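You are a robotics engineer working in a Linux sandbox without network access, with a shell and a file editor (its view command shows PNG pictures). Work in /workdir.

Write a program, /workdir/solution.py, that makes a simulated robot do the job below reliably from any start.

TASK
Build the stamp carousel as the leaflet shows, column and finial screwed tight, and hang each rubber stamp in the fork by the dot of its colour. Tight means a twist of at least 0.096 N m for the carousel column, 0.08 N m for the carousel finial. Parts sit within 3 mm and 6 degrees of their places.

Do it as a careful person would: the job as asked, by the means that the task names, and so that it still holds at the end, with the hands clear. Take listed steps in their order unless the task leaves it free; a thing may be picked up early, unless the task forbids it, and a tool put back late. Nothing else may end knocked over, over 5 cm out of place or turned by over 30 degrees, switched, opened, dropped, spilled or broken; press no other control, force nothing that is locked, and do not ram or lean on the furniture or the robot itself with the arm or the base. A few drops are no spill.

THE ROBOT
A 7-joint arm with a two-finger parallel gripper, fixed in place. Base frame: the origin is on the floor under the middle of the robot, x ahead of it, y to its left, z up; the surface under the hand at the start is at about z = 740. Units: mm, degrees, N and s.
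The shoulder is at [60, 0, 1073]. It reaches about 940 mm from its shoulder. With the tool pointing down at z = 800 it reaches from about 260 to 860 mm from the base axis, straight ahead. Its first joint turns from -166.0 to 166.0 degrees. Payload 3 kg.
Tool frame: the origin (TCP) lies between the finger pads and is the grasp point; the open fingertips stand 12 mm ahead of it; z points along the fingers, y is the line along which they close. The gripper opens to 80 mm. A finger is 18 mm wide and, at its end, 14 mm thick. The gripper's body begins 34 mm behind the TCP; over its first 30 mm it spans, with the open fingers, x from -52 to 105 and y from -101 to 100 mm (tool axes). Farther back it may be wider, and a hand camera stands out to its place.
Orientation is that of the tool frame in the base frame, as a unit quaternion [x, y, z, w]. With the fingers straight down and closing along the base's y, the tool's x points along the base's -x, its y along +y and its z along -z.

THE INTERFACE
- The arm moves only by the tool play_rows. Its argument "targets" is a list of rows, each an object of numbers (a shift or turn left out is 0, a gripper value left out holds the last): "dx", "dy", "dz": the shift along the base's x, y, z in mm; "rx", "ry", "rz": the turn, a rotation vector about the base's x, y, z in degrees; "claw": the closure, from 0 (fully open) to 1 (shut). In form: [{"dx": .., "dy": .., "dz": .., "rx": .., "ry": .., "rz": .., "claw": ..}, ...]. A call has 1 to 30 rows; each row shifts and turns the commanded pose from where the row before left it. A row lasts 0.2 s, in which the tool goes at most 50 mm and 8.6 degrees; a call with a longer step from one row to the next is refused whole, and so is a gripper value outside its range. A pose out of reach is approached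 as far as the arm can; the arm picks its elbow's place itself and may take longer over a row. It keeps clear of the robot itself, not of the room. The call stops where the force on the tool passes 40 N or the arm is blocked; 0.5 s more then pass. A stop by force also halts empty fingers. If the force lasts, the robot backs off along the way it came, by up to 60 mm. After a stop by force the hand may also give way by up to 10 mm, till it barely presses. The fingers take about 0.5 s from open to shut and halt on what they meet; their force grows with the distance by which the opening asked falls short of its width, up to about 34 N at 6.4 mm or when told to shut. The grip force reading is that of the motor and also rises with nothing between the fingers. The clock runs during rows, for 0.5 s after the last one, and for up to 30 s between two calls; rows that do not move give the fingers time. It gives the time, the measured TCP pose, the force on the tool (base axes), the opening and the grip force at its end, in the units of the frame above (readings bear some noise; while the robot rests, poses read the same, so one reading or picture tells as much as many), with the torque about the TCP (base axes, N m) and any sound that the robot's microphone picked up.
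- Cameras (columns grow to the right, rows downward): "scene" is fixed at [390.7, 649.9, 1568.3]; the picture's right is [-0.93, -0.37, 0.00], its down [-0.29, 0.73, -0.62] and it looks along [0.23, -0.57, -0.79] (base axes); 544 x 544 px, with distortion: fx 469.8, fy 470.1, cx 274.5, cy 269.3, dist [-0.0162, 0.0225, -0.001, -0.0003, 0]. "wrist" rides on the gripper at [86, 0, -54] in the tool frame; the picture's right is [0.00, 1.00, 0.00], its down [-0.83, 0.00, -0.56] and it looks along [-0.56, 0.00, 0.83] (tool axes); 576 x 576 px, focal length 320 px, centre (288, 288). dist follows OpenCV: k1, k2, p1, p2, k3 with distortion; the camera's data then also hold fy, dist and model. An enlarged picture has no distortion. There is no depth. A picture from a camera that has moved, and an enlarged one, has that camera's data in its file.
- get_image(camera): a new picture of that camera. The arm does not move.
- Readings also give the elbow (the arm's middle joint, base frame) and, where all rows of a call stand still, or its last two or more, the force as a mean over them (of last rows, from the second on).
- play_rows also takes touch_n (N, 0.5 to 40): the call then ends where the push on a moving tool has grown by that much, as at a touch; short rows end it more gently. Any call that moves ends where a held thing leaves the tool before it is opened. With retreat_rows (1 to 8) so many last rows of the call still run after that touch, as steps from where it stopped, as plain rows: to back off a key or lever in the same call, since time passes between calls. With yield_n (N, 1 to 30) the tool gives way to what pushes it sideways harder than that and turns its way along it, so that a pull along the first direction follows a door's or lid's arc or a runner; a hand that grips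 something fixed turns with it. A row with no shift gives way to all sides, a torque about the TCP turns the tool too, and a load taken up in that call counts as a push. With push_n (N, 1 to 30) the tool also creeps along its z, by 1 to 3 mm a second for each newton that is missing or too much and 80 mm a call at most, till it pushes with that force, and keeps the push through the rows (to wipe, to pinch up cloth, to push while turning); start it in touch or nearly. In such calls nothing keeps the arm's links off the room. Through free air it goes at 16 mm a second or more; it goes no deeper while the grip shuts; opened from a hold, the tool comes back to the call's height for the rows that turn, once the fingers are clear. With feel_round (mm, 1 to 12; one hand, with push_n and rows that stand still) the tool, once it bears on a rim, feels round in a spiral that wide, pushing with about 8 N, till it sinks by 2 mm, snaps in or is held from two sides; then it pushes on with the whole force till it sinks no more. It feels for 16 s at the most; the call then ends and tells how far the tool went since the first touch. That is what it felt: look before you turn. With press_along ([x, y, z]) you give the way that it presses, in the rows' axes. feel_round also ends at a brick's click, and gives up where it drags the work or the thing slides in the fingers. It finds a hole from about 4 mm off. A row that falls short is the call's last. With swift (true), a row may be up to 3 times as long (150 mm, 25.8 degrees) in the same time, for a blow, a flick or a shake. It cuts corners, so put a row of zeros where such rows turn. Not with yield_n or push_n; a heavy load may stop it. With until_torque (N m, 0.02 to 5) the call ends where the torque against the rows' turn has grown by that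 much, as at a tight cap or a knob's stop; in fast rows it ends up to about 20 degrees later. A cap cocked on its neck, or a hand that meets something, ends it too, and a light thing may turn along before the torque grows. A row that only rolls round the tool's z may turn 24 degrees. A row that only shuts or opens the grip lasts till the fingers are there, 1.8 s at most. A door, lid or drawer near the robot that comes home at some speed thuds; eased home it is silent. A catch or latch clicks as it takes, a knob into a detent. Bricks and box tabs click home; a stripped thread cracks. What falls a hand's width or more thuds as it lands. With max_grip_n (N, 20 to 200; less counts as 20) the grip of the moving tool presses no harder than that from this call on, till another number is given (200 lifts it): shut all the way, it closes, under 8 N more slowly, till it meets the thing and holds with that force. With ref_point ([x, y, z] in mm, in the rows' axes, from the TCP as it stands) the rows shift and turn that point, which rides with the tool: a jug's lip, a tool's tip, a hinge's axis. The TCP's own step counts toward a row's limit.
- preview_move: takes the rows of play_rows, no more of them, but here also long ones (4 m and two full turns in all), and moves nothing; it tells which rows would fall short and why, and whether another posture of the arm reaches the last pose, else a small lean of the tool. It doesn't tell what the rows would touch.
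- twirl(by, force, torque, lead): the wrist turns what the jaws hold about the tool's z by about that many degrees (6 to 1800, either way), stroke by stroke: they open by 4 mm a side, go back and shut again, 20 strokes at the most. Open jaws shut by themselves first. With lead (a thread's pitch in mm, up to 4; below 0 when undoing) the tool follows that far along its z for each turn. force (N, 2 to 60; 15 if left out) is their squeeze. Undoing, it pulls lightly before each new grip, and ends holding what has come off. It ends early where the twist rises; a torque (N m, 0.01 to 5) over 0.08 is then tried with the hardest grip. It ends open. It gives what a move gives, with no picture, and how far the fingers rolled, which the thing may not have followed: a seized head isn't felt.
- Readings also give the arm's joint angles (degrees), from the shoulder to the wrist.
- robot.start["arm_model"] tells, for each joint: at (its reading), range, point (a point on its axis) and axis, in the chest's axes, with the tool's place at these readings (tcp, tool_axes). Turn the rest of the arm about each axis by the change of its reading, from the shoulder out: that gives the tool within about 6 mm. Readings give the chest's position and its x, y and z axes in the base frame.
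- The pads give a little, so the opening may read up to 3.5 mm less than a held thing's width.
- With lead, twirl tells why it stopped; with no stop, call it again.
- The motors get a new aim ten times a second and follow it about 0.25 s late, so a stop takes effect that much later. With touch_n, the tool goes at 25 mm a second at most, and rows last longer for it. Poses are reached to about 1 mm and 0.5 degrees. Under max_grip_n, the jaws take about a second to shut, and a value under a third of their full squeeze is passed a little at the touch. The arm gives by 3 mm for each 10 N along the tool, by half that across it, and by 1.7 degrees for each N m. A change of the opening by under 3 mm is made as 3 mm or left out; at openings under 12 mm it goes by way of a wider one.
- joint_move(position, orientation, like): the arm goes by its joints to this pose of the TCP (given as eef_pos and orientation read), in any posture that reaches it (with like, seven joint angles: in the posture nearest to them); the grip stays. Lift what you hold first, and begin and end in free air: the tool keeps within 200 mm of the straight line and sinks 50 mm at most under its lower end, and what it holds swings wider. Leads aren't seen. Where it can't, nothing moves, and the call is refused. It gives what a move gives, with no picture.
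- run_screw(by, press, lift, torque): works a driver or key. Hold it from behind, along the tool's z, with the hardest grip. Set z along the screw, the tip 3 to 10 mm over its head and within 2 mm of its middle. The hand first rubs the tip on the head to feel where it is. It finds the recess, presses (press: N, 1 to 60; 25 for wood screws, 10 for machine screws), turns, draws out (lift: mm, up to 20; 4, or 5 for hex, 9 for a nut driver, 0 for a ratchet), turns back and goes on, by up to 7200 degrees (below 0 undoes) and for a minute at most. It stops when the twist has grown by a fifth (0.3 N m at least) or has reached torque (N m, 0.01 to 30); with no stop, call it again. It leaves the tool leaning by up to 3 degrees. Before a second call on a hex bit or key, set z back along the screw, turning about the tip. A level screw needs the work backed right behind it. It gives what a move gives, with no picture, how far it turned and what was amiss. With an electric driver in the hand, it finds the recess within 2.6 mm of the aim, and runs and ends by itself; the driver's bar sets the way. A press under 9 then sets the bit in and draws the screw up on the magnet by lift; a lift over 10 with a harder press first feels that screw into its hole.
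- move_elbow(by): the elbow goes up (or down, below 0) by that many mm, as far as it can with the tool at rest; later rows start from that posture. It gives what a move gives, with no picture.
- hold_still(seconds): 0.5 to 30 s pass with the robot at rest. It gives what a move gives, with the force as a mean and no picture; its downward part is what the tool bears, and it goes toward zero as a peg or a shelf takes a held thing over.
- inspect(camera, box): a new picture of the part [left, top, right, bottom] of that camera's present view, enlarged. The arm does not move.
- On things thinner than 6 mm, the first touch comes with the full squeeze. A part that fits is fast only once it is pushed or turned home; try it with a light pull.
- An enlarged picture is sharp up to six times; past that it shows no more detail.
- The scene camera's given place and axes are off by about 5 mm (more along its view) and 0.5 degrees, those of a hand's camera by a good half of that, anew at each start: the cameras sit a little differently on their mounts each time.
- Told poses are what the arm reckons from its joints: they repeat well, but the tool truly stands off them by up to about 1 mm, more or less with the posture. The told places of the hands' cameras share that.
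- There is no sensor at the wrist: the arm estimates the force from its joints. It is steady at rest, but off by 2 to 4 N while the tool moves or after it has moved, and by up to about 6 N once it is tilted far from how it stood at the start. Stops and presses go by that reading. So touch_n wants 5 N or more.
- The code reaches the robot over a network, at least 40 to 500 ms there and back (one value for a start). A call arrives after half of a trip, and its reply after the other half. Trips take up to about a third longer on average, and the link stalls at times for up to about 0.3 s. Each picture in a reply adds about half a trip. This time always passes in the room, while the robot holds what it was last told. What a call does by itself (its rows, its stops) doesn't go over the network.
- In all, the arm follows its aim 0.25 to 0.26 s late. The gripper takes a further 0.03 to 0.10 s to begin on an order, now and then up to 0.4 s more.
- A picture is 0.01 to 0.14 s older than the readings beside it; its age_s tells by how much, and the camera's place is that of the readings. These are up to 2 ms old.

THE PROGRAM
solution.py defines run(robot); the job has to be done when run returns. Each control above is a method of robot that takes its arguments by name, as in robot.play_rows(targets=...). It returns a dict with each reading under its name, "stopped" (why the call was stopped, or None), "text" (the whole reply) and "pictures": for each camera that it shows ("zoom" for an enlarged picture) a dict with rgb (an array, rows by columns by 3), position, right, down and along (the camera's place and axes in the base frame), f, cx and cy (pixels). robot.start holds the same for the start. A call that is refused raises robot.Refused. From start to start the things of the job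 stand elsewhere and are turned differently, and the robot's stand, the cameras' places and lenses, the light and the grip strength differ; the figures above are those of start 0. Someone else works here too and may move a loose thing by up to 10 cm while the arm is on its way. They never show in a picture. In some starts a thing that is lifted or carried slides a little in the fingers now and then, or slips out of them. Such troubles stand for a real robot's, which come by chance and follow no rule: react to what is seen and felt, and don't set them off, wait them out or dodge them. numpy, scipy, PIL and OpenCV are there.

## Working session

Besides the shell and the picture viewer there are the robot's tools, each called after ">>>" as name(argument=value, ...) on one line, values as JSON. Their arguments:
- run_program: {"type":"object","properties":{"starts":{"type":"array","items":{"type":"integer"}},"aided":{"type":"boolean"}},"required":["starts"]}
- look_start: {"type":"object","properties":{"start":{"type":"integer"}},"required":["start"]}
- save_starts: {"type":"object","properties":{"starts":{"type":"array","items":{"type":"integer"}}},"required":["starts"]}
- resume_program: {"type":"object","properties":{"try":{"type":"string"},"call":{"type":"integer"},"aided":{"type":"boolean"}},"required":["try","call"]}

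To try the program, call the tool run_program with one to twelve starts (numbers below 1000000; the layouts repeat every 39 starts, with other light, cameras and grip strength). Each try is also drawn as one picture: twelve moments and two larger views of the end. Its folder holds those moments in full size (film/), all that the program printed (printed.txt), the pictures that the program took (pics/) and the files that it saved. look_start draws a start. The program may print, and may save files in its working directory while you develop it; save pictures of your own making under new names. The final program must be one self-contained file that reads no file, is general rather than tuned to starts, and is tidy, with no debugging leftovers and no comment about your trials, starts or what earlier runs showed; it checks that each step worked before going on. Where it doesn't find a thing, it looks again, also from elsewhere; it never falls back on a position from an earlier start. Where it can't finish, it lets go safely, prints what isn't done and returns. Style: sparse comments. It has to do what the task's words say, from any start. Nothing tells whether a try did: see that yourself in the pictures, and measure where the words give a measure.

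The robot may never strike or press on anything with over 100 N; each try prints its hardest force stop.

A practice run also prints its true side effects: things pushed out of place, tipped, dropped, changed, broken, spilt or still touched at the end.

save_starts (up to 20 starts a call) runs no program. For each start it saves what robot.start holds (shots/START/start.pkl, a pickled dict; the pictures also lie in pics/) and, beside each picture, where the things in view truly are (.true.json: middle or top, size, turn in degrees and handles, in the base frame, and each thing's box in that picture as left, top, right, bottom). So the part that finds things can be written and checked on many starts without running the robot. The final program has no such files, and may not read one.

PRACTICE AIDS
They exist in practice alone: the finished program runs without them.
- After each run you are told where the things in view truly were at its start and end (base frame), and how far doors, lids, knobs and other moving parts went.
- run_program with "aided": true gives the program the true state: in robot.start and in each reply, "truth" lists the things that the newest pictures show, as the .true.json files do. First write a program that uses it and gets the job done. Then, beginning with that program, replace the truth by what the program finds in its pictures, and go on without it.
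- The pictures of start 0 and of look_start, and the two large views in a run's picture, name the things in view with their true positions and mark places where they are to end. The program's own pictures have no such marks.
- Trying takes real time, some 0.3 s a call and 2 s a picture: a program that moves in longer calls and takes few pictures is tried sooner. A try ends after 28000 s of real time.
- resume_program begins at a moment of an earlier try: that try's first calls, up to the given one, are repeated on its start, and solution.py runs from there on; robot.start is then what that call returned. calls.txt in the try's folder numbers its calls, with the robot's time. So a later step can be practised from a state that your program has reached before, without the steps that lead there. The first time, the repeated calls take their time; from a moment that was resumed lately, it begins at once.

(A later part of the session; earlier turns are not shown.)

```bash
cd /workdir && cat src/c_vision.py
```

```text
def sample(image, uv):
    points = np.asarray(uv, np.float32).reshape(-1, 2)
    count = len(points)
    points = np.vstack([points, np.zeros((512 - count % 512, 2), np.float32)]).reshape(-1, 512, 2)
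    values = cv2.remap(image, points, None, cv2.INTER_LINEAR, borderMode=cv2.BORDER_REPLICATE)
    return values.reshape(-1, *image.shape[2:])[:count].reshape(*uv.shape[:-1], *image.shape[2:])


def log_tones(rgb):
    r, g, b = np.moveaxis(np.log(rgb + 4), -1, 0)
    return np.stack([(r + g + b) / 3, r - b, g - (r + b) / 2], -1)


def mismatch(tones, stuff):
    """Squared distance of colours from a material's, with room for shade and sheen."""
    light, chroma = tones[..., 0], tones[..., 1:]
    if stuff == "table":
        return (np.maximum(abs(chroma[..., 0] + 0.06) - 0.15, 0) / 0.05) ** 2 + (chroma[..., 1] / 0.1) ** 2
    if stuff == "dot":
        return np.min([mismatch(tones, paint) for paint in PAINTS], axis=0)
    own = np.array(TONES[stuff][1:]) - GREY
    strength = np.clip((chroma - GREY) @ own / max(own @ own, 1e-6), 0.7, 1.3)
    off = ((chroma - GREY - strength[..., None] * own) ** 2).sum(-1) / (0.085 + 0.07 * norm(own)) ** 2
    return off + (np.maximum(abs(light - TONES[stuff][0]) - 0.25, 0) / 0.2) ** 2


def likeness(tones, stuff):
    return np.exp(-0.5 * mismatch(tones, stuff)).astype(np.float32)


class Camera:
    """What is learnt about a camera: how it truly sits on its mount, and how the table looks to it."""

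    def __init__(self):
        self.mount = np.zeros(6)
        self.table_tone = np.zeros(3)

    def balance(self, views):
        tones = np.vstack([log_tones(v.rgb[:v.size * 2 // 3:3, ::3]).reshape(-1, 3) for v in views])
        self.table_tone = np.median(tones[tones[:, 1] < np.percentile(tones[:, 1], 60)], axis=0)


class View:
    def __init__(self, picture, camera, width=None):
        self.rgb = np.asarray(picture["rgb"], np.float32)
        self.told = np.array(picture["position"], float)
        self.axes = Rotation.from_matrix(np.array([picture[k] for k in ("right", "down", "along")]).T).as_matrix()
        self.f, self.size = picture["f"], len(self.rgb)
        self.centre = np.array([picture["cx"], picture["cy"]]) - 0.5
        self.camera, self.width = camera, width
        self.hand_R = self.axes @ LENS_AXES.T
        self.hand_p = self.told - self.hand_R @ LENS
        r, g, b = np.moveaxis(self.rgb, -1, 0)
        self.signal = np.dstack([(r + g + b) / 3, 1.5 * (r - b), 1.5 * (g - (r + b) / 2)])
        self.grains = {}

    @property
    def eye(self):
        return self.told + self.axes @ self.camera.mount[:3]

    @property
    def R(self):
        return self.axes @ turn(self.camera.mount[3:])

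    def project(self, points):
        local = (points - self.eye) @ self.R
        return self.centre + self.f * local[..., :2] / np.maximum(local[..., 2:], 1.0)

    def scale(self, point):
        return self.f / max((point - self.eye) @ self.R[:, 2], 1.0)

    def holds(self, uv, margin=3):
        return ((uv >= margin) & (uv <= np.array(self.rgb.shape[1::-1]) - 1 - margin)).all(-1)

    def tones(self, uv=None):
        return log_tones(self.rgb if uv is None else sample(self.rgb, uv)) - self.camera.table_tone

    def hand(self):
        if self.width is None:
            return []
        pieces = [(shape + Y * self.width / 2) * [1, side, 1] for shape in FINGER_SHAPES for side in (-1, 1)]
        return [Hull(self, self.hand_p + piece @ self.hand_R.T) for piece in pieces + [PALM_FACE]]

    def open_area(self):
        area = np.ones(self.rgb.shape[:2], np.uint8)
        for hull in self.hand():
            cv2.fillConvexPoly(area, hull.corners.astype(np.int32), 0)
        return cv2.erode(area, np.ones((21, 21), np.uint8)).astype(np.float32)

    def grain(self, blur):
        """Edge direction (as a doubled angle) times edge strength, 0 to 1."""
        blur = round(2 * min(max(blur, 0.5), 6)) / 2
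        if blur not in self.grains:
            smooth = cv2.GaussianBlur(self.signal, (0, 0), blur)
            gx, gy = (cv2.Sobel(smooth, cv2.CV_32F, *d) * ((blur + 0.7) / 8) for d in ((1, 0), (0, 1)))
            xx, yy, xy = (gx * gx).sum(2), (gy * gy).sum(2), (gx * gy).sum(2)
            total = xx + yy + (0.03 * smooth[..., 0] + 1.5) ** 2
            self.grains[blur] = np.dstack([(xx - yy) / total, 2 * xy / total])
        return self.grains[blur]

    def edges(self, uv, normals, reach):
        """How far along its normal each point is from the nearest strong edge, and how sure that edge is."""
        step = max(0.5, reach / 14)
        count = int(reach / step) + 4
        steps = np.arange(-count, count + 1) * step
        across = np.array([-1, 0, 1])[:, None, None, None] * max(step, 0.8) * (normals[:, None, ::-1] * [1, -1])
        profile = sample(self.signal, uv[:, None] + steps[:, None] * normals[:, None] + across).mean(0)
        profile = gaussian_filter1d(profile, 1.2, axis=1, mode="nearest")
        slope = np.linalg.norm(profile[:, 2:] - profile[:, :-2], axis=2)
        peaks = (slope[:, 1:-1] >= slope[:, :-2]) & (slope[:, 1:-1] > slope[:, 2:])
        floor = 0.02 * profile[:, count, :1] + 1.5
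        merit = peaks * np.sqrt(np.maximum(slope[:, 1:-1] - floor, 0)) * np.exp(-(steps[2:-2] / reach) ** 2)
        best, rows = merit.argmax(1) + 1, np.arange(len(uv))
        left, middle, right = (slope[rows, best + k] for k in (-1, 0, 1))
        shift = np.clip(0.5 * (right - left) / np.maximum(2 * middle - left - right, 1e-6), -0.5, 0.5)
        sure = np.clip(middle / floor[:, 0] - 1, 0, 1) * (merit.max(1) > 0)
        return steps[best + 1] + shift * step, sure


class Hull:
    def __init__(self, view, points):
        uv = view.project(points)
        self.first = cv2.convexHull(uv.astype(np.float32), returnPoints=False).ravel()
        self.second = np.roll(self.first, -1)
        self.corners = uv[self.first]
        sides = uv[self.second] - self.corners
        self.lengths = np.maximum(np.linalg.norm(sides, axis=1), 1e-9)
        self.normals = sides[:, ::-1] * [1, -1] / self.lengths[:, None]
        self.offsets = (self.normals * self.corners).sum(1)

    def outside(self, uv):
        return (uv @ self.normals.T - self.offsets).max(-1)


def outline(view, part, others=()):
    """Points on the part's visible edges, their outward normals in the picture, and the stuff inside them."""
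    scale = view.scale(part.middle)
    spots, normals, stuffs = np.zeros((0, 3)), np.zeros((0, 2)), np.zeros(0, object)
    if scale > view.f / 40:
        return spots, normals, stuffs
    pieces = part.pieces()
    hulls = [Hull(view, points) for _, points in pieces]
    step = max(scale * (1.0 if len(pieces) < 5 else 2.0), 1.5, max(h.lengths.sum() for h in hulls) / 150)
    for i, (hull, (stuff, points)) in enumerate(zip(hulls, pieces)):
        ends = np.cumsum(hull.lengths)
        along = np.arange(step / 2, ends[-1], step)
        side = np.searchsorted(ends, along)
        share = ((ends[side] - along) / hull.lengths[side])[:, None]
        new = points[hull.first[side]] * share + points[hull.second[side]] * (1 - share)
        uv = view.project(new)
        keep = view.holds(uv)
        for j, other in enumerate(hulls):
            if j > i or (j < i and pieces[j][0] == stuff):
                keep &= other.outside(uv + hull.normals[side] * 0.15 * scale) > 0
        spots, normals = np.vstack([spots, new[keep]]), np.vstack([normals, hull.normals[side][keep]])
        stuffs = np.r_[stuffs, [stuff] * keep.sum()]
    uv = view.project(spots)
    keep = np.ones(len(uv), bool)
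    for hull in view.hand():
        keep &= hull.outside(uv) > 1 + 0.5 * scale
    sight = unit(part.middle - view.eye)
    for other in others:
        offset = other.middle - part.middle
        if offset @ sight < 0 and norm(np.cross(offset, sight)) < 130:
            for _, points in other.pieces():
                keep &= Hull(view, points).outside(uv) > 1
    return spots[keep], normals[keep], stuffs[keep]


def seek(part, views, span, step, turns=(np.eye(3),), plane=(X, Y), pivot=None, others=()):
    """Moves the part to the shift and turn at which its outline lies best on the pictures' edges."""
    ticks = np.arange(-round(span / step), round(span / step) + 1) * step
    shifts = np.array(list(itertools.product(ticks, ticks))) @ np.array(plane)
    pivot = part.middle if pivot is None else pivot
    best = (-1.0, part.p, part.R)
    for R in turns:
        trial = part.at(pivot + R @ (part.p - pivot), R @ part.R)
        total, count = np.zeros(len(shifts)), 10
        for view in views:
            spots, normals, _ = outline(view, trial, others)
            if len(spots):
                skip = 1 + len(spots) // 70
                (nx, ny), spots = normals[::skip].T, spots[::skip]
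                grain = sample(view.grain(0.6 * step * view.scale(pivot)), view.project(spots + shifts[:, None]))
                total += skip * (grain[..., 0] @ (nx * nx - ny * ny) + grain[..., 1] @ (2 * nx * ny))
                count += skip * len(spots)
        if total.max() / count > best[0]:
            best = (total.max() / count, trial.p + shifts[total.argmax()], trial.R)
    _, part.p, part.R = best


def adjust(sightings, slack, reaches, frame=np.eye(3), others=(), camera=None):
    """Fits the poses of (part, views) pairs to edges; with a camera, also its mount and the table's height."""
    spread = np.r_[np.tile(slack, len(sightings)), [4, 4, 5, 0.4, 0.4, 0.4, 1.0] if camera else np.zeros(7)] + 1e-4
    moved = np.zeros(len(spread))
    if camera:
        moved[-7:-1] = camera.mount
    for reach in reaches:
        H, b = np.diag(spread ** -2.0), -moved / spread ** 2
        for i, (part, views) in enumerate(sightings):
            slots = np.r_[6 * i:6 * i + 6, -7:0]
            for view in views:
                spots, normals, _ = outline(view, part, others)
                if len(spots) < 5:
                    continue
                uv, scale = view.project(spots), view.scale(part.middle)
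                window = max(reach, 1.5 / scale)
                gaps, sure = view.edges(uv, normals, window * scale)
                gaps = gaps / scale
                g = np.stack([((view.project(spots + 0.01 * e) - uv) * normals).sum(1) for e in np.eye(3)], 1)
                g /= 0.01 * scale
                J = np.c_[g @ frame, np.radians(np.cross(spots - part.middle, g)) @ frame,
                          -g @ view.axes, -np.radians(np.cross(spots - view.eye, g)) @ view.axes, g[:, 2]]
                weights = sure / (1 + (gaps / (0.35 * window)) ** 2) ** 2 / (0.3 ** 2 + (0.6 / scale) ** 2)
                H[np.ix_(slots, slots)] += J.T @ (J * weights[:, None])
                b[slots] += J.T @ (weights * gaps)
        change = np.linalg.solve(H, b)
        moved += change
        for (part, _), own in zip(sightings, change[:-7].reshape(-1, 6)):
            R, middle = turn(frame @ own[3:]), part.middle
            part.p, part.R = middle + R @ (part.p - middle) + frame @ own[:3] + change[-1] * Z, R @ part.R
        if camera:
            camera.mount = camera.mount + change[-7:-1]
    return moved[-1]


def agreement(part, views, others=()):
    """The share of the outline that lies on edges, and how well the colours just inside it match."""
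    hits, colours = [np.zeros(8)], [np.zeros(3)]
    for view in views:
        spots, normals, stuffs = outline(view, part, others)
        if len(spots) < 5:
            continue
        uv, scale = view.project(spots), view.scale(part.middle)
        near = max(0.5 * scale, 0.9)
        gaps, sure = view.edges(uv, normals, 2 * near)
        hits.append((abs(gaps) < near) * np.minimum(2 * sure, 1))
        tones = view.tones(uv - normals * max(3 * scale, 2))
        for stuff in set(stuffs) - {"hole", "steel"}:
            colours.append(likeness(tones[stuffs == stuff], stuff))
    return np.concatenate(hits).mean(), np.concatenate(colours).mean()


def settle(part, views, span, yaws=(0,), others=()):
    """Finds a part that rests within `span` of where it is thought to be."""
    step = max(span / 6, 0.8)
    seek(part, views, span, step, [turn(Z, yaw) for yaw in yaws], others=others)
    tip = 0 if part.upright else 1.5
    adjust([(part, views)], [5, 5, tip / 2, tip, tip, 10], [2 * step, 1.5, 1, 0.7, 0.6], others=others)
    return agreement(part, views, others)


def read_label(stamp, view):
    """Turns the stamp's frame so that its label is on the +y side, if the picture shows a long side."""
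    sight = unit(view.eye - stamp.world(9 * Z)) @ stamp.R
    face = view.project(stamp.world(cuboid(np.linspace(-11, 11, 12), (8.8 * np.sign(sight[1]),), (7.5, 9, 10.5))))
    wood = view.project(stamp.world(cuboid((-16, -13, 13, 16), np.sign(sight[1]) * np.array([3, 6]), (15.1,))))
    if abs(sight[1]) < 0.25 or not view.holds(face).all():
        return
    warmth = np.median(view.tones(face)[:, 1]) - np.median(view.tones(wood)[:, 1])
    print("   label", stamp.name, round(warmth, 2), round(float(np.diff(np.percentile(view.tones(face)[:, 0], [10, 90]))[0]), 2), sight)  #D
    if (warmth < -0.22) != (sight[1] > 0):
        stamp.R = stamp.R @ turn(Z, 180)
    stamp.label_known = True


class Dots:
    """The colours of the wheel's dots, in the order of the wheel's frame."""

    def __init__(self, wheel, views):
        self.tones, _ = self.read(wheel, views)
        costs = np.array([np.sqrt(mismatch(self.tones, paint)) for paint in PAINTS])
        self.angles = dict(zip(PAINTS, 36.0 * linear_sum_assignment(costs)[1]))
        print("   dots", sorted(self.angles, key=self.angles.get))  #D

    @staticmethod
    def read(wheel, views, others=()):
        spots = wheel.world([[dot + v for v in ring(5, 0, 6)] for dot in ring(DOT_RADIUS, PLATE, 10)])
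        samples = [[] for _ in spots]
        for view in views:
            uv = view.project(spots)
            seen = view.holds(uv)
            for hull in view.hand() + [Hull(view, points) for other in others for _, points in other.pieces()]:
                seen &= hull.outside(uv) > 2
            for tones, mask, kept in zip(view.tones(uv), seen, samples):
                kept.extend(tones[mask])
        seen = np.array([len(kept) > 2 for kept in samples])
        return np.array([np.median(kept, axis=0) if kept else np.zeros(3) for kept in samples]), seen

    def align(self, wheel, views, others=()):
        """Turns the wheel's frame by whole forks till the colours are in their places."""
        tones, seen = self.read(wheel, views, others)
        if seen.sum() >= 4:
            costs = [np.linalg.norm((tones - np.roll(self.tones, k, 0))[seen] * [0.5, 1, 1], axis=1).mean()
                     for k in range(10)]
            if min(costs) < 0.7 * costs[0]:
                wheel.R = wheel.R @ turn(Z, 36 * np.argmin(costs))
                print("   realigned", np.round(costs, 2))  #D


class Chart:
    """Several views laid over each other on a grid across the table, at any height."""
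    CELL = 3.0

    def __init__(self, views, table, low, high):
        self.views, self.table = views, table
        self.low = np.array(low[:2], float)
        xs, ys = (np.arange(low[i], high[i], self.CELL) for i in (0, 1))
        self.grid = np.dstack(np.meshgrid(xs, ys) + (np.zeros((len(ys), len(xs))),))
        self.tones = [view.tones() for view in views]
        self.areas = [view.open_area() for view in views]
        self.maps, self.lookups, self.layers = {}, {}, {}

    def layer(self, stuff, height=0.0):
        height = 4 * round(height / 4)
        if stuff not in self.maps:
            self.maps[stuff] = [likeness(t, stuff) * area for t, area in zip(self.tones, self.areas)]
        if height not in self.lookups:
            uvs = [v.project(self.grid + (self.table + height) * Z).astype(np.float32) for v in self.views]
            self.lookups[height] = uvs, sum(cv2.remap(a, uv, None, cv2.INTER_LINEAR) for a, uv in zip(self.areas, uvs))
        if (stuff, height) not in self.layers:
            uvs, seen = self.lookups[height]
            total = sum(cv2.remap(m, uv, None, cv2.INTER_LINEAR) for m, uv in zip(self.maps[stuff], uvs))
            self.layers[stuff, height] = total / (seen + 0.3)
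        return self.layers[stuff, height]

    def top(self):
        """Corners of the table top, as far as it is seen."""
        mask = cv2.morphologyEx((self.layer("table") > 0.45).astype(np.uint8), cv2.MORPH_OPEN, np.ones((5, 5)))
        contours = cv2.findContours(mask, cv2.RETR_EXTERNAL, cv2.CHAIN_APPROX_SIMPLE)[0]
        if not contours:
            raise Trouble("the table top is not in view")
        return (cv2.convexHull(max(contours, key=cv2.contourArea))[:, 0] * self.CELL + self.low).astype(np.float32)

    def guesses(self, part, rest, count=4):
        attitude, lift, period = rest
        marks = MARKS[part.kind]
        yaws = np.arange(0, period, {36: 6, 180: 45, 360: 10}[period]) if period else [0]
        height, width = self.grid.shape[:2]
        best, best_yaw = np.full((height, width), -9, np.float32), np.zeros((height, width), np.float32)
        for yaw in yaws:
            score = np.zeros((height, width), np.float32)
            for stuff, spot, weight in marks:
                spot = turn(Z, yaw) @ attitude @ spot + lift * Z
                layer = self.layer(part.colour if stuff == "paint" else stuff, max(spot[2], 0))
                dx, dy = np.round(spot[:2] / self.CELL).astype(int)
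                if abs(dx) < width and abs(dy) < height:
                    score[max(-dy, 0):height - max(dy, 0), max(-dx, 0):width - max(dx, 0)] += (
                        weight * layer[max(dy, 0):height - max(-dy, 0), max(dx, 0):width - max(-dx, 0)])
            best_yaw[score > best] = yaw
            best = np.maximum(best, score)
        best /= sum(weight for _, _, weight in marks if weight > 0)
        found = []
        while len(found) < count and best.max() > max([0.08] + [0.5 * score for score, _ in found]):
            row, col = np.unravel_index(best.argmax(), best.shape)
            p = self.grid[row, col] + (self.table + lift) * Z
            found.append((best[row, col], part.at(p, turn(Z, best_yaw[row, col]) @ attitude)))
            cv2.circle(best, (int(col), int(row)), 7, -9, -1)
        return found

    def find(self, part, others, top, lenient=False):
        """The best-supported resting pose of the part that is on the table and not taken by another."""
        best = (0.0, None)
        for rest in RESTS[part.kind]:
            yaws = {0: (0,), 36: (-4, 0, 4), 180: range(-75, 91, 15), 360: (-8, -4, 0, 4, 8)}[rest[2]]
            for score, guess in self.guesses(part, rest):
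                if cv2.pointPolygonTest(top, tuple(guess.middle[:2]), False) < 0 or best[0] > score * 0.9:
                    continue
                edge, colour = settle(guess, self.views, 18 if part.kind == "leaflet" else 9, yaws, others)
                clash = any(other.distance(guess.middle[None])[0] < 4 for other in others if other.kind != "leaflet")
                if edge > (0.25 if lenient else 0.45) and colour > 0.25 and not clash and score * edge > best[0]:
                    best = (score * edge, guess)
        return best[1]
```

```bash
cd /workdir && cat src/d_cell.py
```

```text
class Cell:
    """The table, what stands on it, and safe ways of moving among it."""

    def __init__(self, robot):
        self.hand = Hand(robot)
        self.arm, self.camera = self.hand.arm, self.hand.camera
        self.table, self.top = 740.0, None
        self.leaflet, self.wheel, self.foot, self.column, self.finial, self.collar = (
            Part(kind) for kind in ("leaflet", "wheel", "foot", "column", "finial", "collar"))
        self.stamps = [Part("stamp", colour) for colour in PAINTS]
        self.parts = [self.leaflet, self.wheel, self.foot, self.column, *self.stamps, self.finial, self.collar]
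        self.held, self.grasp, self.dots = None, None, None

    def others(self, *but):
        names = {part.name for part in (*but, self.held) if part}
        return [part for part in self.parts if part.p is not None and part.name not in names]

    # Clearances

    def gap(self, balls, obstacles, floor_bonus=0.0):
        least = (balls[:, 2] - balls[:, 3]).min() - self.table + floor_bonus
        for part in obstacles:
            size = {"leaflet": 330, "wheel": 110, "column": 80, "foot": 70}.get(part.kind, 45)
            near = balls[np.linalg.norm(balls[:, :3] - part.middle, axis=1) - balls[:, 3] - size < min(least, 40)]
            if len(near):
                least = min(least, (part.distance(near[:, :3]) - near[:, 3]).min())
        return least

    def room(self, p, R, width, obstacles, load=None, q=None):
        """The least gap between the obstacles and the hand, its load (in the tool frame) and the arm."""
        fingers = FINGER_BALLS + [0, width / 2, 0, 0]
        tips = np.vstack([fingers, fingers * [1, -1, 1, 1]] + ([] if load is None else [load]))
        tips, body = (np.c_[p + balls[:, :3] @ R.T, balls[:, 3]] for balls in (tips, HAND_BALLS))
        if q is not None:
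            body = np.vstack([body, self.arm.balls(q)])
        return min(self.gap(tips, obstacles, floor_bonus=15), self.gap(body, obstacles))

    def load(self, grasp=None):
        grasp = grasp or self.grasp
        return None if grasp is None else np.pad(grasp.hull_points(), ((0, 0), (0, 1)))

    def slide_room(self, p, R, by, width, obstacles, load=None):
        count = 2 + int(norm(by) / 18)
        return min(self.room(p + s * by, R, width, obstacles, load) for s in np.linspace(0, 1, count))

    def travel(self, p, R):
        """Goes up as far as needed, across by the joints, and down to the pose."""
        hand, obstacles, load = self.hand, self.others(), self.load()
        start_p, start_R = hand.aim
        goal_q = self.arm.posture(p, R)
        if goal_q is None:
            raise Trouble("the pose is out of reach")
        ends = [self.room(*pose, hand.width, obstacles, load, q) for pose, q in ((hand.aim, hand.q), ((p, R), goal_q))]
        margin = min(20, min(ends) - 3)
        heights = [0] + [h for h in self.table + np.arange(100, 480, 30) if h > min(start_p[2], p[2]) + 10]
        for height, back in itertools.product(heights, (0, 70)):
            ups = [max(height - end[2], 0) * Z for end in (start_p, p)]
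            ups = [up - back * unit(flat(end - self.arm.base)) * (norm(up) > 0) for up, end in zip(ups, (start_p, p))]
            from_q = self.arm.solve(start_p + ups[0], start_R, hand.q) if norm(ups[0]) else hand.q
            to_q = self.arm.solve(p + ups[1], R, goal_q)
            if from_q is None or to_q is None:
                continue
            slides = (self.slide_room(*end, up, hand.width, obstacles, load) for end, up in zip((hand.aim, (p, R)), ups))
            legs = min(slides) >= min(margin, 4) and self.legs(from_q, to_q, obstacles, load, margin)
            if not legs:
                continue
            arrived = not norm(ups[0]) or hand.shift(ups[0])
            for q in legs[:-1]:
                arrived = arrived and hand.joints(*self.arm.forward(q)[:2], q)
            arrived = arrived and hand.joints(p + ups[1], R, to_q)
            self.check(arrived and (not norm(ups[1]) or hand.line(p, R)))
            return
        raise Trouble("no clear way leads to the pose")

    def legs(self, from_q, to_q, obstacles, load, margin):
        """The postures to pass through on a straight way in joint space, or None if it is not clear."""
        path = np.linspace(from_q, to_q, 3 + int(abs(to_q - from_q).max() / 4))
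        poses = [self.arm.forward(q)[:2] for q in path]
        tips = np.vstack([cuboid((0,), (-50, 50), (12,))] + ([] if load is None else [load[:, :3]]))
        if min((p + tips @ R.T)[:, 2].min() for p, R in poses) < self.table + CLEAR_HEIGHT:
            return None
        if any(self.room(*pose, self.hand.width, obstacles, load, q) < margin for pose, q in zip(poses, path)):
            return None
        spots = np.array([p for p, _ in poses])
        stray = np.linalg.norm(spots - np.linspace(spots[0], spots[-1], len(spots)), axis=1).max()
        sag = min(spots[0, 2], spots[-1, 2]) - spots[:, 2].min()
        return list(np.linspace(from_q, to_q, 2 + int(max(stray / 120, sag / 30)))[1:])

    def check(self, arrived=True):
        """Raises if the load is gone or a move was cut short."""
        if self.held and self.hand.width < 3:
            self.lose()
        if not arrived:
            raise Trouble(f"a move was cut short: {self.hand.stopped or 'it fell short'}")

    def lose(self):
        lost, self.held, self.grasp = self.held, None, None
        lost.p, lost.label_known = None, False
        raise Trouble(f"the {lost.name} slipped out of the fingers")

    # Looking

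    def survey(self, sideways=0.0):
        """Pictures of all of the table that lies within reach."""
        views = []
        azimuths = np.arange(-130, 131, 26) + sideways
        near = [(a, 440, 390, -8) for a in azimuths if self.on_table(self.arm.base + 620 * heading(a), 60)]
        far = [(a, 640, 335, -14) for a in azimuths + 13 if self.on_table(self.arm.base + 830 * heading(a), 60)]
        if near and abs(self.hand.q[0] - near[0][0]) > abs(self.hand.q[0] - near[-1][0]):
            near, far = near[::-1], far[::-1]
        self.hand.jaws(80)
        for azimuth, radius, height, lean in near + far[::-1]:
            try:
                self.travel(self.arm.base + radius * heading(azimuth) + (self.table + height) * Z, tool(azimuth, lean))
            except Trouble:
                continue
            views.append(self.hand.picture())
        return views

    def on_table(self, point, margin=0.0):
        return cv2.pointPolygonTest(self.top, (float(point[0]), float(point[1])), True) >= margin

    def chart(self, views):
        return Chart(views, self.table, self.top.min(0) - 30, self.top.max(0) + 30)

    def first_look(self):
        pictures, scene = self.hand.robot.start["pictures"], Camera()
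        views = [View(pictures["scene"], scene), View(pictures["wrist"], self.camera, self.hand.width)]
        for view in views:
            view.camera.balance([view])
        self.top = Chart(views, self.table, (-500, -1100), (1300, 1100)).top()
        for sideways in (0, 13, 6):
            views = self.survey(sideways)
            self.camera.balance(views)
            self.top = Chart(views, self.table, (-500, -1100), (1300, 1100)).top()
            found = self.chart(views).find(self.wheel, [], self.top, lenient=True)
            if found:
                break
        else:
            raise Trouble("the wheel is not to be seen")
        self.wheel.p, self.wheel.R = found.p, found.R
        self.calibrate(views, [8, 6, 4, 3, 2, 2, 1, 1])
        self.locate(self.parts, views)
        close = self.views_around(self.wheel)
        self.calibrate(views + close, [4, 3, 2, 1.5, 1, 0.7, 0.6, 0.6])
        self.dots = Dots(self.wheel, close + views)

    def calibrate(self, views, reaches):
        self.table += adjust([(self.wheel, views)], [9, 9, 0, 0, 0, 9], reaches, camera=self.camera)

    def views_around(self, part):
        views, outward = [], bearing(part.p - self.arm.base)
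        reach = norm(flat(part.p - self.arm.base))
        for side, height, lean in ((0, 300, 0), (-70, 210, 10), (0, 170, 28), (70, 210, 10), (150, 220, -25)):
            p = part.p + height * Z - 0.4 * height * heading(outward + side) * np.tan(np.radians(lean + 15))
            if self.reach_any((p - back * heading(outward), tool(outward + side, lean))
                              for back in max(reach - 780, 0) + np.array([0, 50, 100])):
                views.append(self.hand.close_up(part.world(ring(DOT_RADIUS + 10, 10))))
        return views

    def reach_any(self, poses):
        """Goes to the first of the poses that can be reached."""
        for p, R in poses:
            if self.arm.posture(p, R) is not None and self.room(p, R, self.hand.width, self.others()) > 25:
                try:
                    self.travel(p, R)
                    return True
                except Trouble:
                    continue
        return False

    def overlook(self, point, side=0.0, height=230.0):
        """A picture of the table round a point, or none."""
        outward = bearing(point - self.arm.base)
        poses = ((flat(point) + (self.table + up) * Z - back * heading(outward), tool(outward + side, lean))
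                 for up in (height, height + 80) for back, lean in ((20, -8), (70, 0), (130, 0), (190, 10), (260, 20)))
        return [self.hand.picture()] if self.reach_any(poses) else []

    def locate(self, parts, views):
        chart = self.chart(views)
        for part in parts:
            part.p = None
        for part in parts:
            found = chart.find(part, self.others(), self.top)
            if found:
                part.p, part.R, part.label_known = found.p, found.R, False
            print("   locate", part.name, part.p, part.upright)  #D

    def search(self, parts, near=None):
        """Looks for parts that are not where they were: near a point first, then all over the table."""
        self.hand.jaws(80)
        views = [] if near is None else [view for side in (-55, 0, 55) for view in self.overlook(near, side, 300)]
        if views:
            self.locate(parts, views)
        for sideways in (0, 13):
            missing = [part for part in parts if part.p is None or not views]
            if missing:
                views += self.survey(sideways)
                self.locate(missing, views)

    def astray(self, view):
        """The loose parts that the picture ought to show in their places, but does not."""
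        astray = []
        for part in self.others(self.leaflet):
            uv, others = view.project(part.hull_points()), self.others(part, self.leaflet)
            if not part.fitted and view.holds(uv, 15).all():
                if len(outline(view, part, others)[0]) > 0.7 * len(outline(view, part)[0]) > 20:
                    edge, colour = settle(part.at(part.p), [view], 4, others=others)
                    if edge < 0.4 or colour < 0.2:
                        astray.append(part)
                        print("   astray", part.name, edge, colour)  #D
        return astray

    def sight(self, part):
        """Makes sure of where a part and its neighbours are."""
        if part.p is None:
            self.search([part])
        else:
            self.hand.jaws(80)
            astray = [other for view in self.overlook(part.p) for other in self.astray(view)]
            if astray:
                self.search(astray, np.mean([other.p for other in astray], axis=0))
        if part.p is None:
            raise Trouble(f"the {part.name} is not to be seen")
```

```bash
cd /workdir && cat src/e_handle.py
```

```text
class Grip:
    """A way of taking a part: how the hand is turned and leant, and how steeply it comes in."""

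    def __init__(self, spin, lean, slant=0.0):
        self.spin, self.lean, self.slant = spin, lean, slant

    def spot(self, part):
        """The height along the part at which it is gripped, and its diameter there."""
        by_shaft = part.kind == "column" and not part.upright and abs(self.lean) < 25
        return (60, 22.7) if by_shaft else GRIPS[part.kind]

    def pose(self, part, table):
        R = tool(bearing(-part.R[:, 1] if part.upright else part.R[:, 2]) + self.spin, self.lean)
        pads = part.world(self.spot(part)[0] * Z)
        floor = table + (PLATE + 1 if part.kind == "wheel" else 0)
        pads[2] = max(pads[2], floor + 1.5 + 9 * (abs(R[2, 0]) + abs(R[2, 2])))
        return pads - 3 * R[:, 2], R

    def way_out(self, R):
        return 70 * unit(Z - self.slant * unit(flat(R[:, 2])))

    def grasp(self, part, table):
        p, R = self.pose(part, table)
        return part.at((part.p - p) @ R, R.T @ part.R)

    @staticmethod
    def choices(part):
        """Groups of grips, the plainest first."""
        if part.upright:
            return [[Grip(spin, lean, slant) for spin in range(-165, 181, 15)]
                    for lean, slant in ((0, 0), (-12, 0), (-22, 0), (-32, 0), (-42, 0), (-52, 0), (25, 0),
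                                        (-45, 1), (-60, 4))]
        return [[Grip(spin, lean, slant) for spin in spins] for spins, lean, slant in (
            ((0,), -45, 0), ((0,), -37, 0), ((0,), -52, 0), ((0,), -45, 1), ((0, 180), 0, 0), ((0, 180), -15, 0),
            ((0, 180), 15, 0), ((0, 180), -30, 0), ((180,), -45, 0))]


class Handler(Cell):
    """Picks parts up, measures them in the hand and puts them down."""

    def workable(self, p, R, way, width, obstacles, load=None, beneath=()):
        """A merit for working at a pose that is entered and left along `way`, or None if that cannot be done."""
        q = self.arm.posture(p, R)
        if q is None or (beneath and self.room(p, R, width, beneath) < 0):
            return None
        room = self.room(p, R, width, obstacles, load, q)
        if room < 4 or self.arm.posture(p + way, R) is None:
            return None
        room = min(room, self.slide_room(p, R, way, width, obstacles, load))
        return None if room < 4 else min(room, 16) - self.arm.strain(q)

    def best_grip(self, part, suits, obstacles=None, first=False):
        """The best grip on the part for which `suits(grip, part)` holds, or None."""
        obstacles = self.others(part) if obstacles is None else obstacles
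        best = (-np.inf, None)
        for rank, group in enumerate(Grip.choices(part)):
            if best[0] > 8 - 4 * rank:
                break
            for grip in group:
                p, R = grip.pose(part, self.table)
                if suits(grip, part, quick=True):
                    merit = self.workable(p, R, grip.way_out(R), grip.spot(part)[1] + 16, obstacles)
                    if merit is not None:
                        merit -= 4 * rank + (abs(grip.spin) / 6 if part.kind == "stamp" else 0)
                        if merit > best[0] and suits(grip, part):
                            best = (merit, grip)
                            if first:
                                return grip
        return best[1]

    def carrying(self, p, R, grasp=None):
        """The tool pose that brings the held part to a pose."""
        grasp = grasp or self.grasp
        tool_R = R @ grasp.R.T
        return p - tool_R @ grasp.p, tool_R

    def track(self):
        self.held.p, self.held.R = self.hand.p + self.hand.R @ self.grasp.p, self.hand.R @ self.grasp.R

    def measure_grasp(self, view=None):
        """Finds how the held part sits in the fingers."""
        self.check()
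        self.track()
        part = self.held
        for wide in (False, True):
            view = view or self.hand.close_up(part.hull_points(), 25 if wide else 8)
            trial, R = part.at(part.p), view.hand_R
            if wide:
                seek(trial, [view], 16, 2, [turn(R[:, 1], a) for a in range(-28, 29, 4)], R.T[::2], view.hand_p)
            adjust([(trial, [view])], [3, 0.6, 3, 0.7, 4, 0.7], [3, 2, 1.5, 1, 0.7, 0.6, 0.6], frame=R)
            edge, _ = agreement(trial, [view])
            print("   grasp", part.name, round(edge, 2), (trial.p - part.p) @ R, rotvec(trial.R @ part.R.T) @ R, 'lens', (view.hand_p - self.hand.p) @ R, 'aim', (self.hand.aim[0] - view.hand_p) @ R)  #D
            if edge > (0.45 if wide else 0.6):
                self.grasp = part.at((trial.p - view.hand_p) @ R, R.T @ trial.R)
                self.track()
                return
            view = None
        raise Trouble(f"the {part.name} does not sit in the fingers as it should")

    def refind(self, part, span):
        view = self.hand.close_up(part.hull_points(), span + 6)
        trial, yaws = part.at(part.p), (-12, -6, 0, 6, 12) if part.kind == "stamp" and span > 4 else (0,)
        edge, colour = settle(trial, [view], span, yaws, self.others(part, self.leaflet))
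        print("   refind", part.name, round(edge, 2), round(colour, 2), trial.p, trial.p - part.p)  #D
        if edge < 0.45 or colour < 0.15:
            return False
        part.p, part.R = trial.p, trial.R
        if part.kind == "stamp":
            read_label(part, view)
        return True

    def take(self, part, grip):
        """Picks the part up. Returns False if a closer look calls for another grip."""
        hand, diameter = self.hand, grip.spot(part)[1]
        hand.jaws(diameter + 16)
        p, R = grip.pose(part, self.table)
        way = grip.way_out(R)
        self.travel(p + way, R)
        if not self.refind(part, 8):
            self.search([part], part.p)
            return False
        p, new_R = grip.pose(part, self.table)
        if norm(rotvec(new_R @ R.T)) > 30 or self.workable(p, new_R, way, hand.width, self.others(part)) is None:
            return False
        self.check(hand.line(p + 0.4 * way, new_R, 70))
        reached = hand.line(p, new_R, 25, touch_n=12) and self.refind(part, 3)
        if reached:
            p, R = grip.pose(part, self.table)
            reached = norm(p - hand.aim[0]) < 1.2 or (hand.line(p, R, 20) and self.refind(part, 3))
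        if reached:
            hand.jaws(0)
        if not reached or not diameter - 4 < hand.width < diameter + 2:
            hand.jaws(diameter + 16)
            hand.shift(way, 60)
            raise Trouble(f"the fingers did not close on the {part.name}")
        self.held, self.grasp = part, part.at((part.p - hand.p) @ hand.R * [1, 0.5, 1], hand.R.T @ part.R)
        centre = self.grasp.world(grip.spot(part)[0] * Z)
        self.grasp.p = self.grasp.p - centre[1] * Y
        self.check(hand.shift(6 * Z, 20) and hand.shift(way, 60))
        self.measure_grasp()
        return True

    def let_go(self, rise=60):
        hand, part = self.hand, self.held
        self.track()
        hand.jaws(hand.width + 10)
        self.held, self.grasp = None, None
        self.check(hand.shift(20 * Z, 30) and hand.shift((rise - 20) * Z, 80))
        return part

    def free_spots(self, part):
        """Places on the table, away from the carousel and from all else; the nearest first."""
        size = {"wheel": 112, "column": 85}.get(part.kind, 25 if part.upright else 45)
        spots = [self.arm.base + radius * heading(azimuth) + self.table * Z for radius in range(400, 741, 40)
                 for azimuth in np.arange(-110, 111, 2300 / radius)]
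        spots = np.array([spot for spot in spots if self.on_table(spot, size + 25)])
        gaps = np.min([other.distance(spots + 5 * Z) for other in self.others(part)], axis=0) - size
        if self.foot.p is not None:
            gaps = np.minimum(gaps, np.linalg.norm(spots - self.foot.p, axis=1) - size - 160)
        costs = np.linalg.norm(spots - part.middle, axis=1) / 4 - np.minimum(gaps, 90)
        return [spots[i] for i in np.argsort(costs) if gaps[i] > 22]

    def parking(self, part, grasp, attitudes, good):
        """A resting pose on the table that can be reached with this grasp and for which `good` holds."""
        obstacles, load = self.others(part), self.load(grasp)
        for attitude, lift in attitudes:
            for spot in self.free_spots(part)[:60:3]:
                options = []
                for yaw in range(0, 360, 20):
                    R = turn(Z, yaw) @ attitude
                    trial = part.at(spot + lift * Z - flat(part.at(np.zeros(3), R).middle), R)
                    merit = self.workable(*self.carrying(trial.p, R, grasp), 60 * Z, 40, obstacles, load)
                    if merit is not None:
                        options.append((merit, yaw, trial))
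                for _, _, trial in sorted(options, key=lambda option: -option[0]):
                    if good(trial):
                        return trial
        return None

    def attitudes(self, part, grasp):
        """Ways in which a held part may be put down: as (attitude, height of its origin)."""
        rests = [rest[:2] for rest in RESTS[part.kind]]
        if part.kind == "column":
            rests = rests[:1] if abs(grasp.R[2, 2]) < 0.9 else rests[1:]
        rolled = [(attitude @ turn(Z, spin), lift) for attitude, lift in rests
                  for spin in ((0,) if attitude[2, 2] > 0.9 else range(0, 360, 180 if part.kind == "stamp" else 2))]
        level = [(abs((attitude @ grasp.R.T)[2, 1]), attitude, lift) for attitude, lift in rolled
                 if (attitude @ grasp.R.T)[2, 2] < -0.5 and abs((attitude @ grasp.R.T)[2, 1]) < 0.2]
        upright = [item[1:] for item in level if item[1][2, 2] > 0.9]
        lying = [item[1:] for item in sorted(level, key=lambda item: item[0]) if item[1][2, 2] < 0.9]
        return upright + lying[:1]

    def put_down(self, good=lambda part: True):
        """Sets the held part down on a free spot, if possible one for which `good` holds."""
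        part, hand = self.held, self.hand
        attitudes = self.attitudes(part, self.grasp)
        goal = self.parking(part, self.grasp, attitudes, good) or self.parking(part, self.grasp, attitudes, bool)
        if goal is None:
            raise Trouble(f"there is no room to put the {part.name} down")
        print("   park", part.name, goal.p, goal.upright)  #D
        self.travel(*self.carrying(goal.p + 30 * Z, goal.R))
        try:
            self.measure_grasp()
        except Trouble:
            self.check()
        hand.line(*self.carrying(goal.p + 8 * Z, goal.R), 40)
        hand.line(*self.carrying(goal.p - 0.7 * Z, goal.R), 8, touch_n=7)
        self.check()
        self.let_go()
        part.p, part.R = goal.p, goal.R

    def relay(self, part, suits, obstacles=None):
        """Moves a part to where a suitable grip can be had. Returns False if it cannot be picked up."""
        def good(trial):
            return self.best_grip(trial, suits if trial.upright or part.kind != "stamp" else any_grip,
                                  obstacles, first=True) is not None

        grip = self.best_grip(part, any_grip)
        if grip and self.take(part, grip):
            self.put_down(good)
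        return grip is not None

    def fetch(self, part, suits):
        """Picks a part up with a grip that suits, moving it or its neighbours first if need be."""
        for _ in range(7):
            self.sight(part)
            grip = self.best_grip(part, suits)
            print("   fetch", part.name, part.p, grip and vars(grip))  #D
            if grip:
                if self.take(part, grip):
                    return
            elif not self.relay(part, suits):
                self.make_room(part)
        raise Trouble(f"no good grip on the {part.name} was found")

    def make_room(self, part):
        loose = [other for other in self.others(part, self.leaflet, self.foot) if not other.fitted]
        for other in sorted(loose, key=lambda other: norm(other.middle - part.middle))[:4]:
            if self.relay(other, any_grip):
                return
        raise Trouble(f"the {part.name} cannot be got at")


def any_grip(grip, part, quick=False):
    return True
```

```bash
cd /workdir && cat src/f_job.py
```

```text
class Job(Handler):
    """The steps of the leaflet."""
    FIRST_STAMPS = ("black", "white", "red", "orange", "yellow")

    def __init__(self, robot):
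        super().__init__(robot)
        self.stack = [self.foot, self.column, self.wheel, self.collar, self.finial]
        self.tight = set()

    @property
    def front(self):
        return bearing(self.arm.base - self.foot.p)

    @property
    def hung(self):
        return [stamp for stamp in self.stamps if stamp.fitted]

    # The stand

    def seat(self, part):
        """Where a part's underside belongs, and the top of the pin that it goes over."""
        height = {"column": 0, "wheel": FLANGE_TOP, "collar": FLANGE_TOP + HUB_TOP, "finial": SPINDLE_TOP}[part.kind]
        pin = STUD_TOP if part.kind == "column" else BOSS_TOP + COLUMN_LENGTH
        return self.foot.p + (BOSS_TOP + height) * Z, self.foot.p + pin * Z

    def move_stand(self, by):
        for part in self.parts:
            if part.fitted or part is self.foot:
                part.p = part.p + flat(by)

    def stand_views(self, points, top, sides=(-75, 45, 165)):
        """Close-ups of the stand from all round."""
        self.hand.jaws(80)
        views = []
        for side in sides:
            R = tool(self.front + 180 + side)
            if self.reach_any((flat(self.foot.p) + (top + up) * Z, R) for up in (50, 90)):
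                views.append(self.hand.close_up(points))
        if len(views) < 2:
            raise Trouble("the stand cannot be looked at")
        return views

    def find_stand(self):
        """Measures where the axis of the stand is."""
        for _ in range(2):
            if self.foot.p is None:
                self.search([self.foot])
                continue
            if self.wheel.fitted:
                part, points = self.wheel, self.wheel.world(ring(DOT_RADIUS + 10, 10))
            elif self.column.fitted:
                part, points = self.column, self.column.world(ring(18, 70) + [COLUMN_LENGTH * Z])
            else:
                part, points = self.foot, self.foot.hull_points()
            top = self.seat(self.wheel if self.column.fitted else self.column)[1][2] + 20 * self.finial.fitted
            views, trial = self.stand_views(points, top + 40 * (part is self.foot)), part.at(part.p)
            above = [other for other in self.others(part) if other.fitted and other.p[2] > self.wheel.p[2] - 50]
            edge, _ = settle(trial, views, 8, range(-15, 19, 3) if part is self.wheel else (0,), above)
            print("   stand", part.name, round(edge, 2), trial.p)  #D
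            if edge > 0.5:
                self.move_stand(trial.p - part.p)
                if part is self.wheel:
                    self.dots.align(trial, views, above)
                    self.set_wheel(trial)
                return
            old = self.foot.p
            self.search([self.foot], old)
            if self.foot.p is not None:
                new, self.foot.p = self.foot.p, old
                self.move_stand(new - old)
        raise Trouble("the stand is not to be seen")

    def mounting(self, part, grasp, first=False):
        """The best attitude in which to bring a part on to the stand with this grasp, or None."""
        base = [other for other in self.others(part) if other.fitted or other is self.foot]
        obstacles, load, best = self.others(part, *base), self.load(grasp), (-np.inf, None)
        for yaw in range(0, 360, 12):
            p, R = self.carrying(self.seat(part)[0], turn(Z, yaw), grasp)
            merit = None if R[2, 2] > -0.5 else self.workable(p, R, 75 * Z, 40, obstacles, load, base)
            if merit is not None:
                merit -= abs(wrap(bearing(R[:, 1]) + 90 - self.front)) / 40
                if part.kind == "wheel":
                    merit -= abs(wrap(yaw + self.dots.angles[self.FIRST_STAMPS[0]] - self.front)) / 15
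                best = max(best, (merit, yaw), key=lambda item: item[0])
                if first:
                    break
        return None if best[1] is None else turn(Z, best[1])

    def suits_mounting(self, grip, part, quick=False):
        if quick:
            return part.upright or (grip.spin == 0 and grip.lean < -30)
        return self.mounting(part, grip.grasp(part, self.table), first=True) is not None

    def mount(self, part, least_depth):
        """Lowers a part over its pin till it rests, at least `least_depth` below the pin's top."""
        hand = self.hand
        self.find_stand()
        self.fetch(part, self.suits_mounting)
        R = self.mounting(part, self.grasp)
        if R is None:
            raise Trouble(f"the {part.name} cannot be brought on as it is held")
        seat, pin = self.seat(part)
        self.travel(*self.carrying(pin + 25 * Z, R))
        self.measure_grasp()
        self.check(hand.line(*self.carrying(pin + 4 * Z, R), 30))
        self.measure_grasp()
        self.check(hand.line(*self.carrying(pin + 3 * Z, R), 10))
        try:
            hand.line(*self.carrying(seat - 1.5 * Z, R), 8, touch_n=7)
            for feel in (0, 4, None):
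                self.measure_grasp()
                print("   mount", part.name, self.held.p - pin, hand.force, hand.stopped)  #D
                if pin[2] - part.p[2] >= least_depth and norm(flat(part.p - pin)) < 3:
                    break
                if feel is None:
                    raise Trouble(f"the {part.name} does not go on")
                options = {"feel_round": feel} if feel else {}
                hand.call("play_rows", targets=[{}] * 10, push_n=9, press_along=[0, 0, -1], **options)
        except Trouble:
            hand.shift(max(pin[2] + 25 - part.p[2], 25) * Z if part.p is not None else 60 * Z, 30)
            raise
        self.let_go()
        part.p, part.R, part.fitted = flat(pin) + max(part.p[2], seat[2]) * Z, R, True

    def measure_fitted(self, part):
        """Looks at a part on the stand. One that is no longer there counts as lost."""
        points = part.world(ring(DOT_RADIUS + 10, 10)) if part is self.wheel else part.hull_points()
        views, trial = self.stand_views(points, max(self.seat(part)[1][2], points[:, 2].max())), part.at(part.p)
        seek(trial, views, 5, 1)
        adjust([(trial, views)], [3, 3, 4, 3, 3, 5], [4, 3, 2, 1.5, 1, 0.7, 0.6, 0.6])
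        edge, _ = agreement(trial, views)
        print("   fitted", part.name, round(edge, 2), trial.p - self.seat(part)[0], trial.R[:, 2])  #D
        if edge < 0.4 or norm(flat(trial.p - self.foot.p)) > 10:
            part.p, part.fitted = None, False
            raise Trouble(f"the {part.name} did not stay on the stand")
        return trial

    def screw_down(self, part, pitch):
        hand = self.hand
        seen = self.measure_fitted(part)
        self.move_stand(seen.p - self.foot.p)
        height, diameter = GRIPS[part.kind]
        spot, R = seen.world((height + 5) * Z), tool(self.front + 180 + 120)
        hand.jaws(diameter + 18)
        self.travel(spot + 45 * Z, R)
        self.check(hand.line(spot, R, 25, touch_n=12))
        hand.jaws(0)
        if hand.width < diameter - 4:
            hand.jaws(diameter + 18)
            hand.shift(60 * Z)
            raise Trouble(f"the fingers did not close on the {part.name}")
        hand.line(flat(self.foot.p) + spot[2] * Z, R, 10)
        tight = False
        for _ in range(6):
            hand.call("twirl", by=1500, force=15, torque=0.06, lead=pitch)
            print("   twirl", hand.p, hand.q[6], hand.stopped, hand.reply.get("fingers rolled"))  #D
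            if hand.stopped:
                tight = self.tighten(part, pitch)
                if tight:
                    break
        hand.jaws(diameter + 18)
        self.check(hand.shift(60 * Z, 60))
        part.p = self.seat(part)[0]
        seen = self.measure_fitted(part)
        if not tight or seen.p[2] - part.p[2] > 1.5:
            raise Trouble(f"the {part.name} is not screwed home")
        self.move_stand(seen.p - self.foot.p)
        self.tight.add(part.kind)

    def tighten(self, part, pitch):
        """Turns on while pressing, so that the foot holds; then tries whether the thread bears the twist."""
        hand = self.hand
        back = min(hand.q[6] + 120, 160)
        self.check(hand.line(hand.aim[0], turn(Z, back) @ hand.aim[1]))
        hand.jaws(0)
        hand.call("play_rows", targets=[{}] * 4, push_n=10)
        hand.call("play_rows", targets=[{"rz": -2}] * 20, push_n=10, until_torque=0.3)
        print("   press", hand.p, hand.q[6], hand.stopped)  #D
        hand.jaws(hand.width + 10)
        hand.call("twirl", by=90, force=15, torque=0.12, lead=pitch)
        print("   proof", hand.p, hand.q[6], hand.stopped, hand.reply.get("fingers rolled"))  #D
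        return "twist" in (hand.stopped or "") and abs(hand.reply["fingers rolled"]) < 40

    def fit_column(self):
        if not self.column.fitted:
            self.mount(self.column, 5)
        self.screw_down(self.column, 1.25)

    def clear_round_stand(self):
        """Moves away whatever could not be picked up from under the wheel."""
        loose = [part for part in (*self.stamps, self.collar, self.finial) if not part.fitted]
        coming = [self.wheel.at(self.seat(self.wheel)[0] - drop * Z, np.eye(3)) for drop in (-25, -12, 0, 20, 42)]
        for part in loose:
            for _ in range(3):
                obstacles = self.others(part, self.wheel) + coming
                if part.p is None or norm(flat(part.p - self.foot.p)) > 260:
                    break
                if self.plain_grip(part, obstacles):
                    break
                self.sight(part)
                self.relay(part, any_grip)

    def plain_grip(self, part, obstacles):
        return self.best_grip(part, lambda grip, *_, **__: not grip.slant and grip.lean > -45, obstacles, first=True)

    def fit_slipped_on(self, part):
        if not part.fitted:
            seat, pin = self.seat(part)
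            self.mount(part, pin[2] - seat[2] - 2.5)
        seen = self.measure_fitted(part)
        if seen.p[2] - self.seat(part)[0][2] > 2.5:
            raise Trouble(f"the {part.name} has not slid all the way down")
        if part is self.wheel:
            self.set_wheel(seen)

    def fit_finial(self):
        if not self.finial.fitted:
            self.mount(self.finial, 2)
        self.screw_down(self.finial, 1.0)

    # The stamps

    def set_wheel(self, seen):
        self.wheel.p, self.wheel.R = seen.p, seen.R
        for stamp in self.hung:
            stamp.p, stamp.R = self.fork(stamp)

    def fork(self, stamp, radius=SEAT_RADIUS, lift=0.0, wheel=None):
        """The pose of a stamp in line with its fork, label outward."""
        wheel, angle = wheel or self.wheel, self.dots.angles[stamp.colour]
        return wheel.world(radius * heading(angle) + (PLATE - KNOB_BASE + lift) * Z), wheel.R @ turn(Z, angle - 90)

    def off_front(self, stamp):
        return wrap(bearing(self.fork(stamp)[1][:, 1]) - self.front)

    def measure_wheel(self, stamp, span=3):
        hand, wheel = self.hand, self.wheel
        points = wheel.world(ring(DOT_RADIUS + 6, PLATE))
        if self.held:
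            self.track()
        view = hand.close_up(np.vstack([points, stamp.hull_points()]), 5)
        if self.held:
            self.measure_grasp(view)
        above = [self.collar, self.finial, *self.hung] + ([self.held] if self.held else [])
        for wide in (span > 3, True):
            trial = wheel.at(wheel.p)
            if wide:
                seek(trial, [view], 8, 2, [turn(Z, yaw) for yaw in range(-18, 19, 2)], others=above)
            adjust([(trial, [view])], [2, 2, 1, 1, 1, 8], [3, 2, 1.5, 1, 0.7, 0.6, 0.6], others=above)
            edge, _ = agreement(trial, [view], above)
            print("   wheel", round(edge, 2), trial.p - wheel.p, rotvec(trial.R @ wheel.R.T), trial.R[:, 2])  #D
            if edge > 0.55:
                self.dots.align(trial, [view], above)
                self.move_stand(trial.p - wheel.p)
                self.set_wheel(trial)
                return view
        raise Trouble("the wheel is not where it was")

    def suits_hanging(self, grip, stamp, quick=False):
        spin = abs(grip.spin) if stamp.label_known else min(abs(grip.spin), 180 - abs(grip.spin))
        return stamp.upright and spin <= 30 and -15 < grip.lean <= 0

    def hang_pose(self, stamp, radius, lift):
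        return self.carrying(*self.fork(stamp, radius, lift))

    def spin_wheel(self, angle):
        """Turns the wheel by the stamp that is held in one of its forks."""
        if abs(angle) > 3:
            self.check(self.hand.orbit(self.wheel.p, angle))
            self.set_wheel(self.wheel.at(self.wheel.p, turn(Z, angle) @ self.wheel.R))

    def hang(self, stamp, following):
        hand = self.hand
        self.fetch(stamp, self.suits_hanging)
        self.travel(*self.hang_pose(stamp, 145, LIFT))
        for radius in (145, 120):
            self.measure_wheel(stamp, 8 if radius > 130 else 3)
            if abs(self.off_front(stamp)) > 100:
                raise Trouble(f"the {stamp.colour} fork is turned away")
            if norm(self.hang_pose(stamp, radius, LIFT)[0] - hand.p) > 25:
                self.travel(*self.hang_pose(stamp, 145, LIFT))
            self.check(hand.line(*self.hang_pose(stamp, 120 if radius > 130 else 114, LIFT), 30))
        try:
            self.check(hand.line(*self.hang_pose(stamp, 88, LIFT), 20, touch_n=8))
            if following:
                here = self.off_front(stamp)
                self.spin_wheel(np.clip(here + wrap(18 - self.off_front(following)), -70, 70) - here)
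            self.seat_stamp(stamp)
        except Trouble:
            if self.held:
                hand.shift(50 * unit(flat(hand.p - self.wheel.p)), 30)
            raise
        self.check_stamp(stamp)

    def seat_stamp(self, stamp):
        hand = self.hand
        self.measure_wheel(stamp)
        self.check(hand.line(*self.hang_pose(stamp, SEAT_RADIUS, 5), 15))
        self.check(hand.line(*self.hang_pose(stamp, SEAT_RADIUS, 0.2), 10))
        self.let_go(50)
        stamp.fitted = True
        stamp.p, stamp.R = self.fork(stamp)

    def check_stamp(self, stamp):
        view = self.measure_wheel(stamp)
        trial = stamp.at(stamp.p)
        adjust([(trial, [view])], [3, 3, 1, 3, 3, 6], [3, 2, 1.5, 1, 0.7, 0.6], frame=stamp.R)
        edge, _ = agreement(trial, [view])
        print("   hung", stamp.name, round(edge, 2), (trial.p - stamp.p) @ stamp.R, rotvec(stamp.R.T @ trial.R))  #D

    def hang_group(self, colours, later):
        waiting = [stamp for stamp in self.stamps if stamp.colour in colours and not stamp.fitted]
        while waiting:
            stamp = min(waiting, key=lambda stamp: abs(self.off_front(stamp) - 10))
            waiting.remove(stamp)
            rest = waiting or [other for other in self.stamps if other.colour in later]
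            following = min(rest, key=lambda other: abs(wrap(self.off_front(other) - self.off_front(stamp) - 5)),
                            default=None)
            if not self.attempt(f"hang the {stamp.name}", self.hang, stamp, following):
                return False
        return True

    # The whole job

    def attempt(self, name, step, *arguments):
        print(f"== {name} at", self.hand.reply["time_s"])  #D
        for _ in range(5):
            try:
                if self.held:
                    self.put_down()
                step(*arguments)
                return True
            except Trouble as trouble:
                print(f"{name}: {trouble}")
        return False

    def build(self):
        rest = [colour for colour in PAINTS if colour not in self.FIRST_STAMPS]
        steps = [("look over the table", self.first_look), ("screw the column on", self.fit_column),
                 ("clear the table round the foot", self.clear_round_stand),
                 ("put the wheel on", self.fit_slipped_on, self.wheel),
                 ("put the collar on", self.fit_slipped_on, self.collar), ("screw the finial on", self.fit_finial)]
        return (all(self.attempt(*step) for step in steps) and self.hang_group(self.FIRST_STAMPS, rest)
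                and self.hang_group(rest, ()))


def run(robot):
    job = Job(robot)
    print("done" if job.build() else "not done")
```

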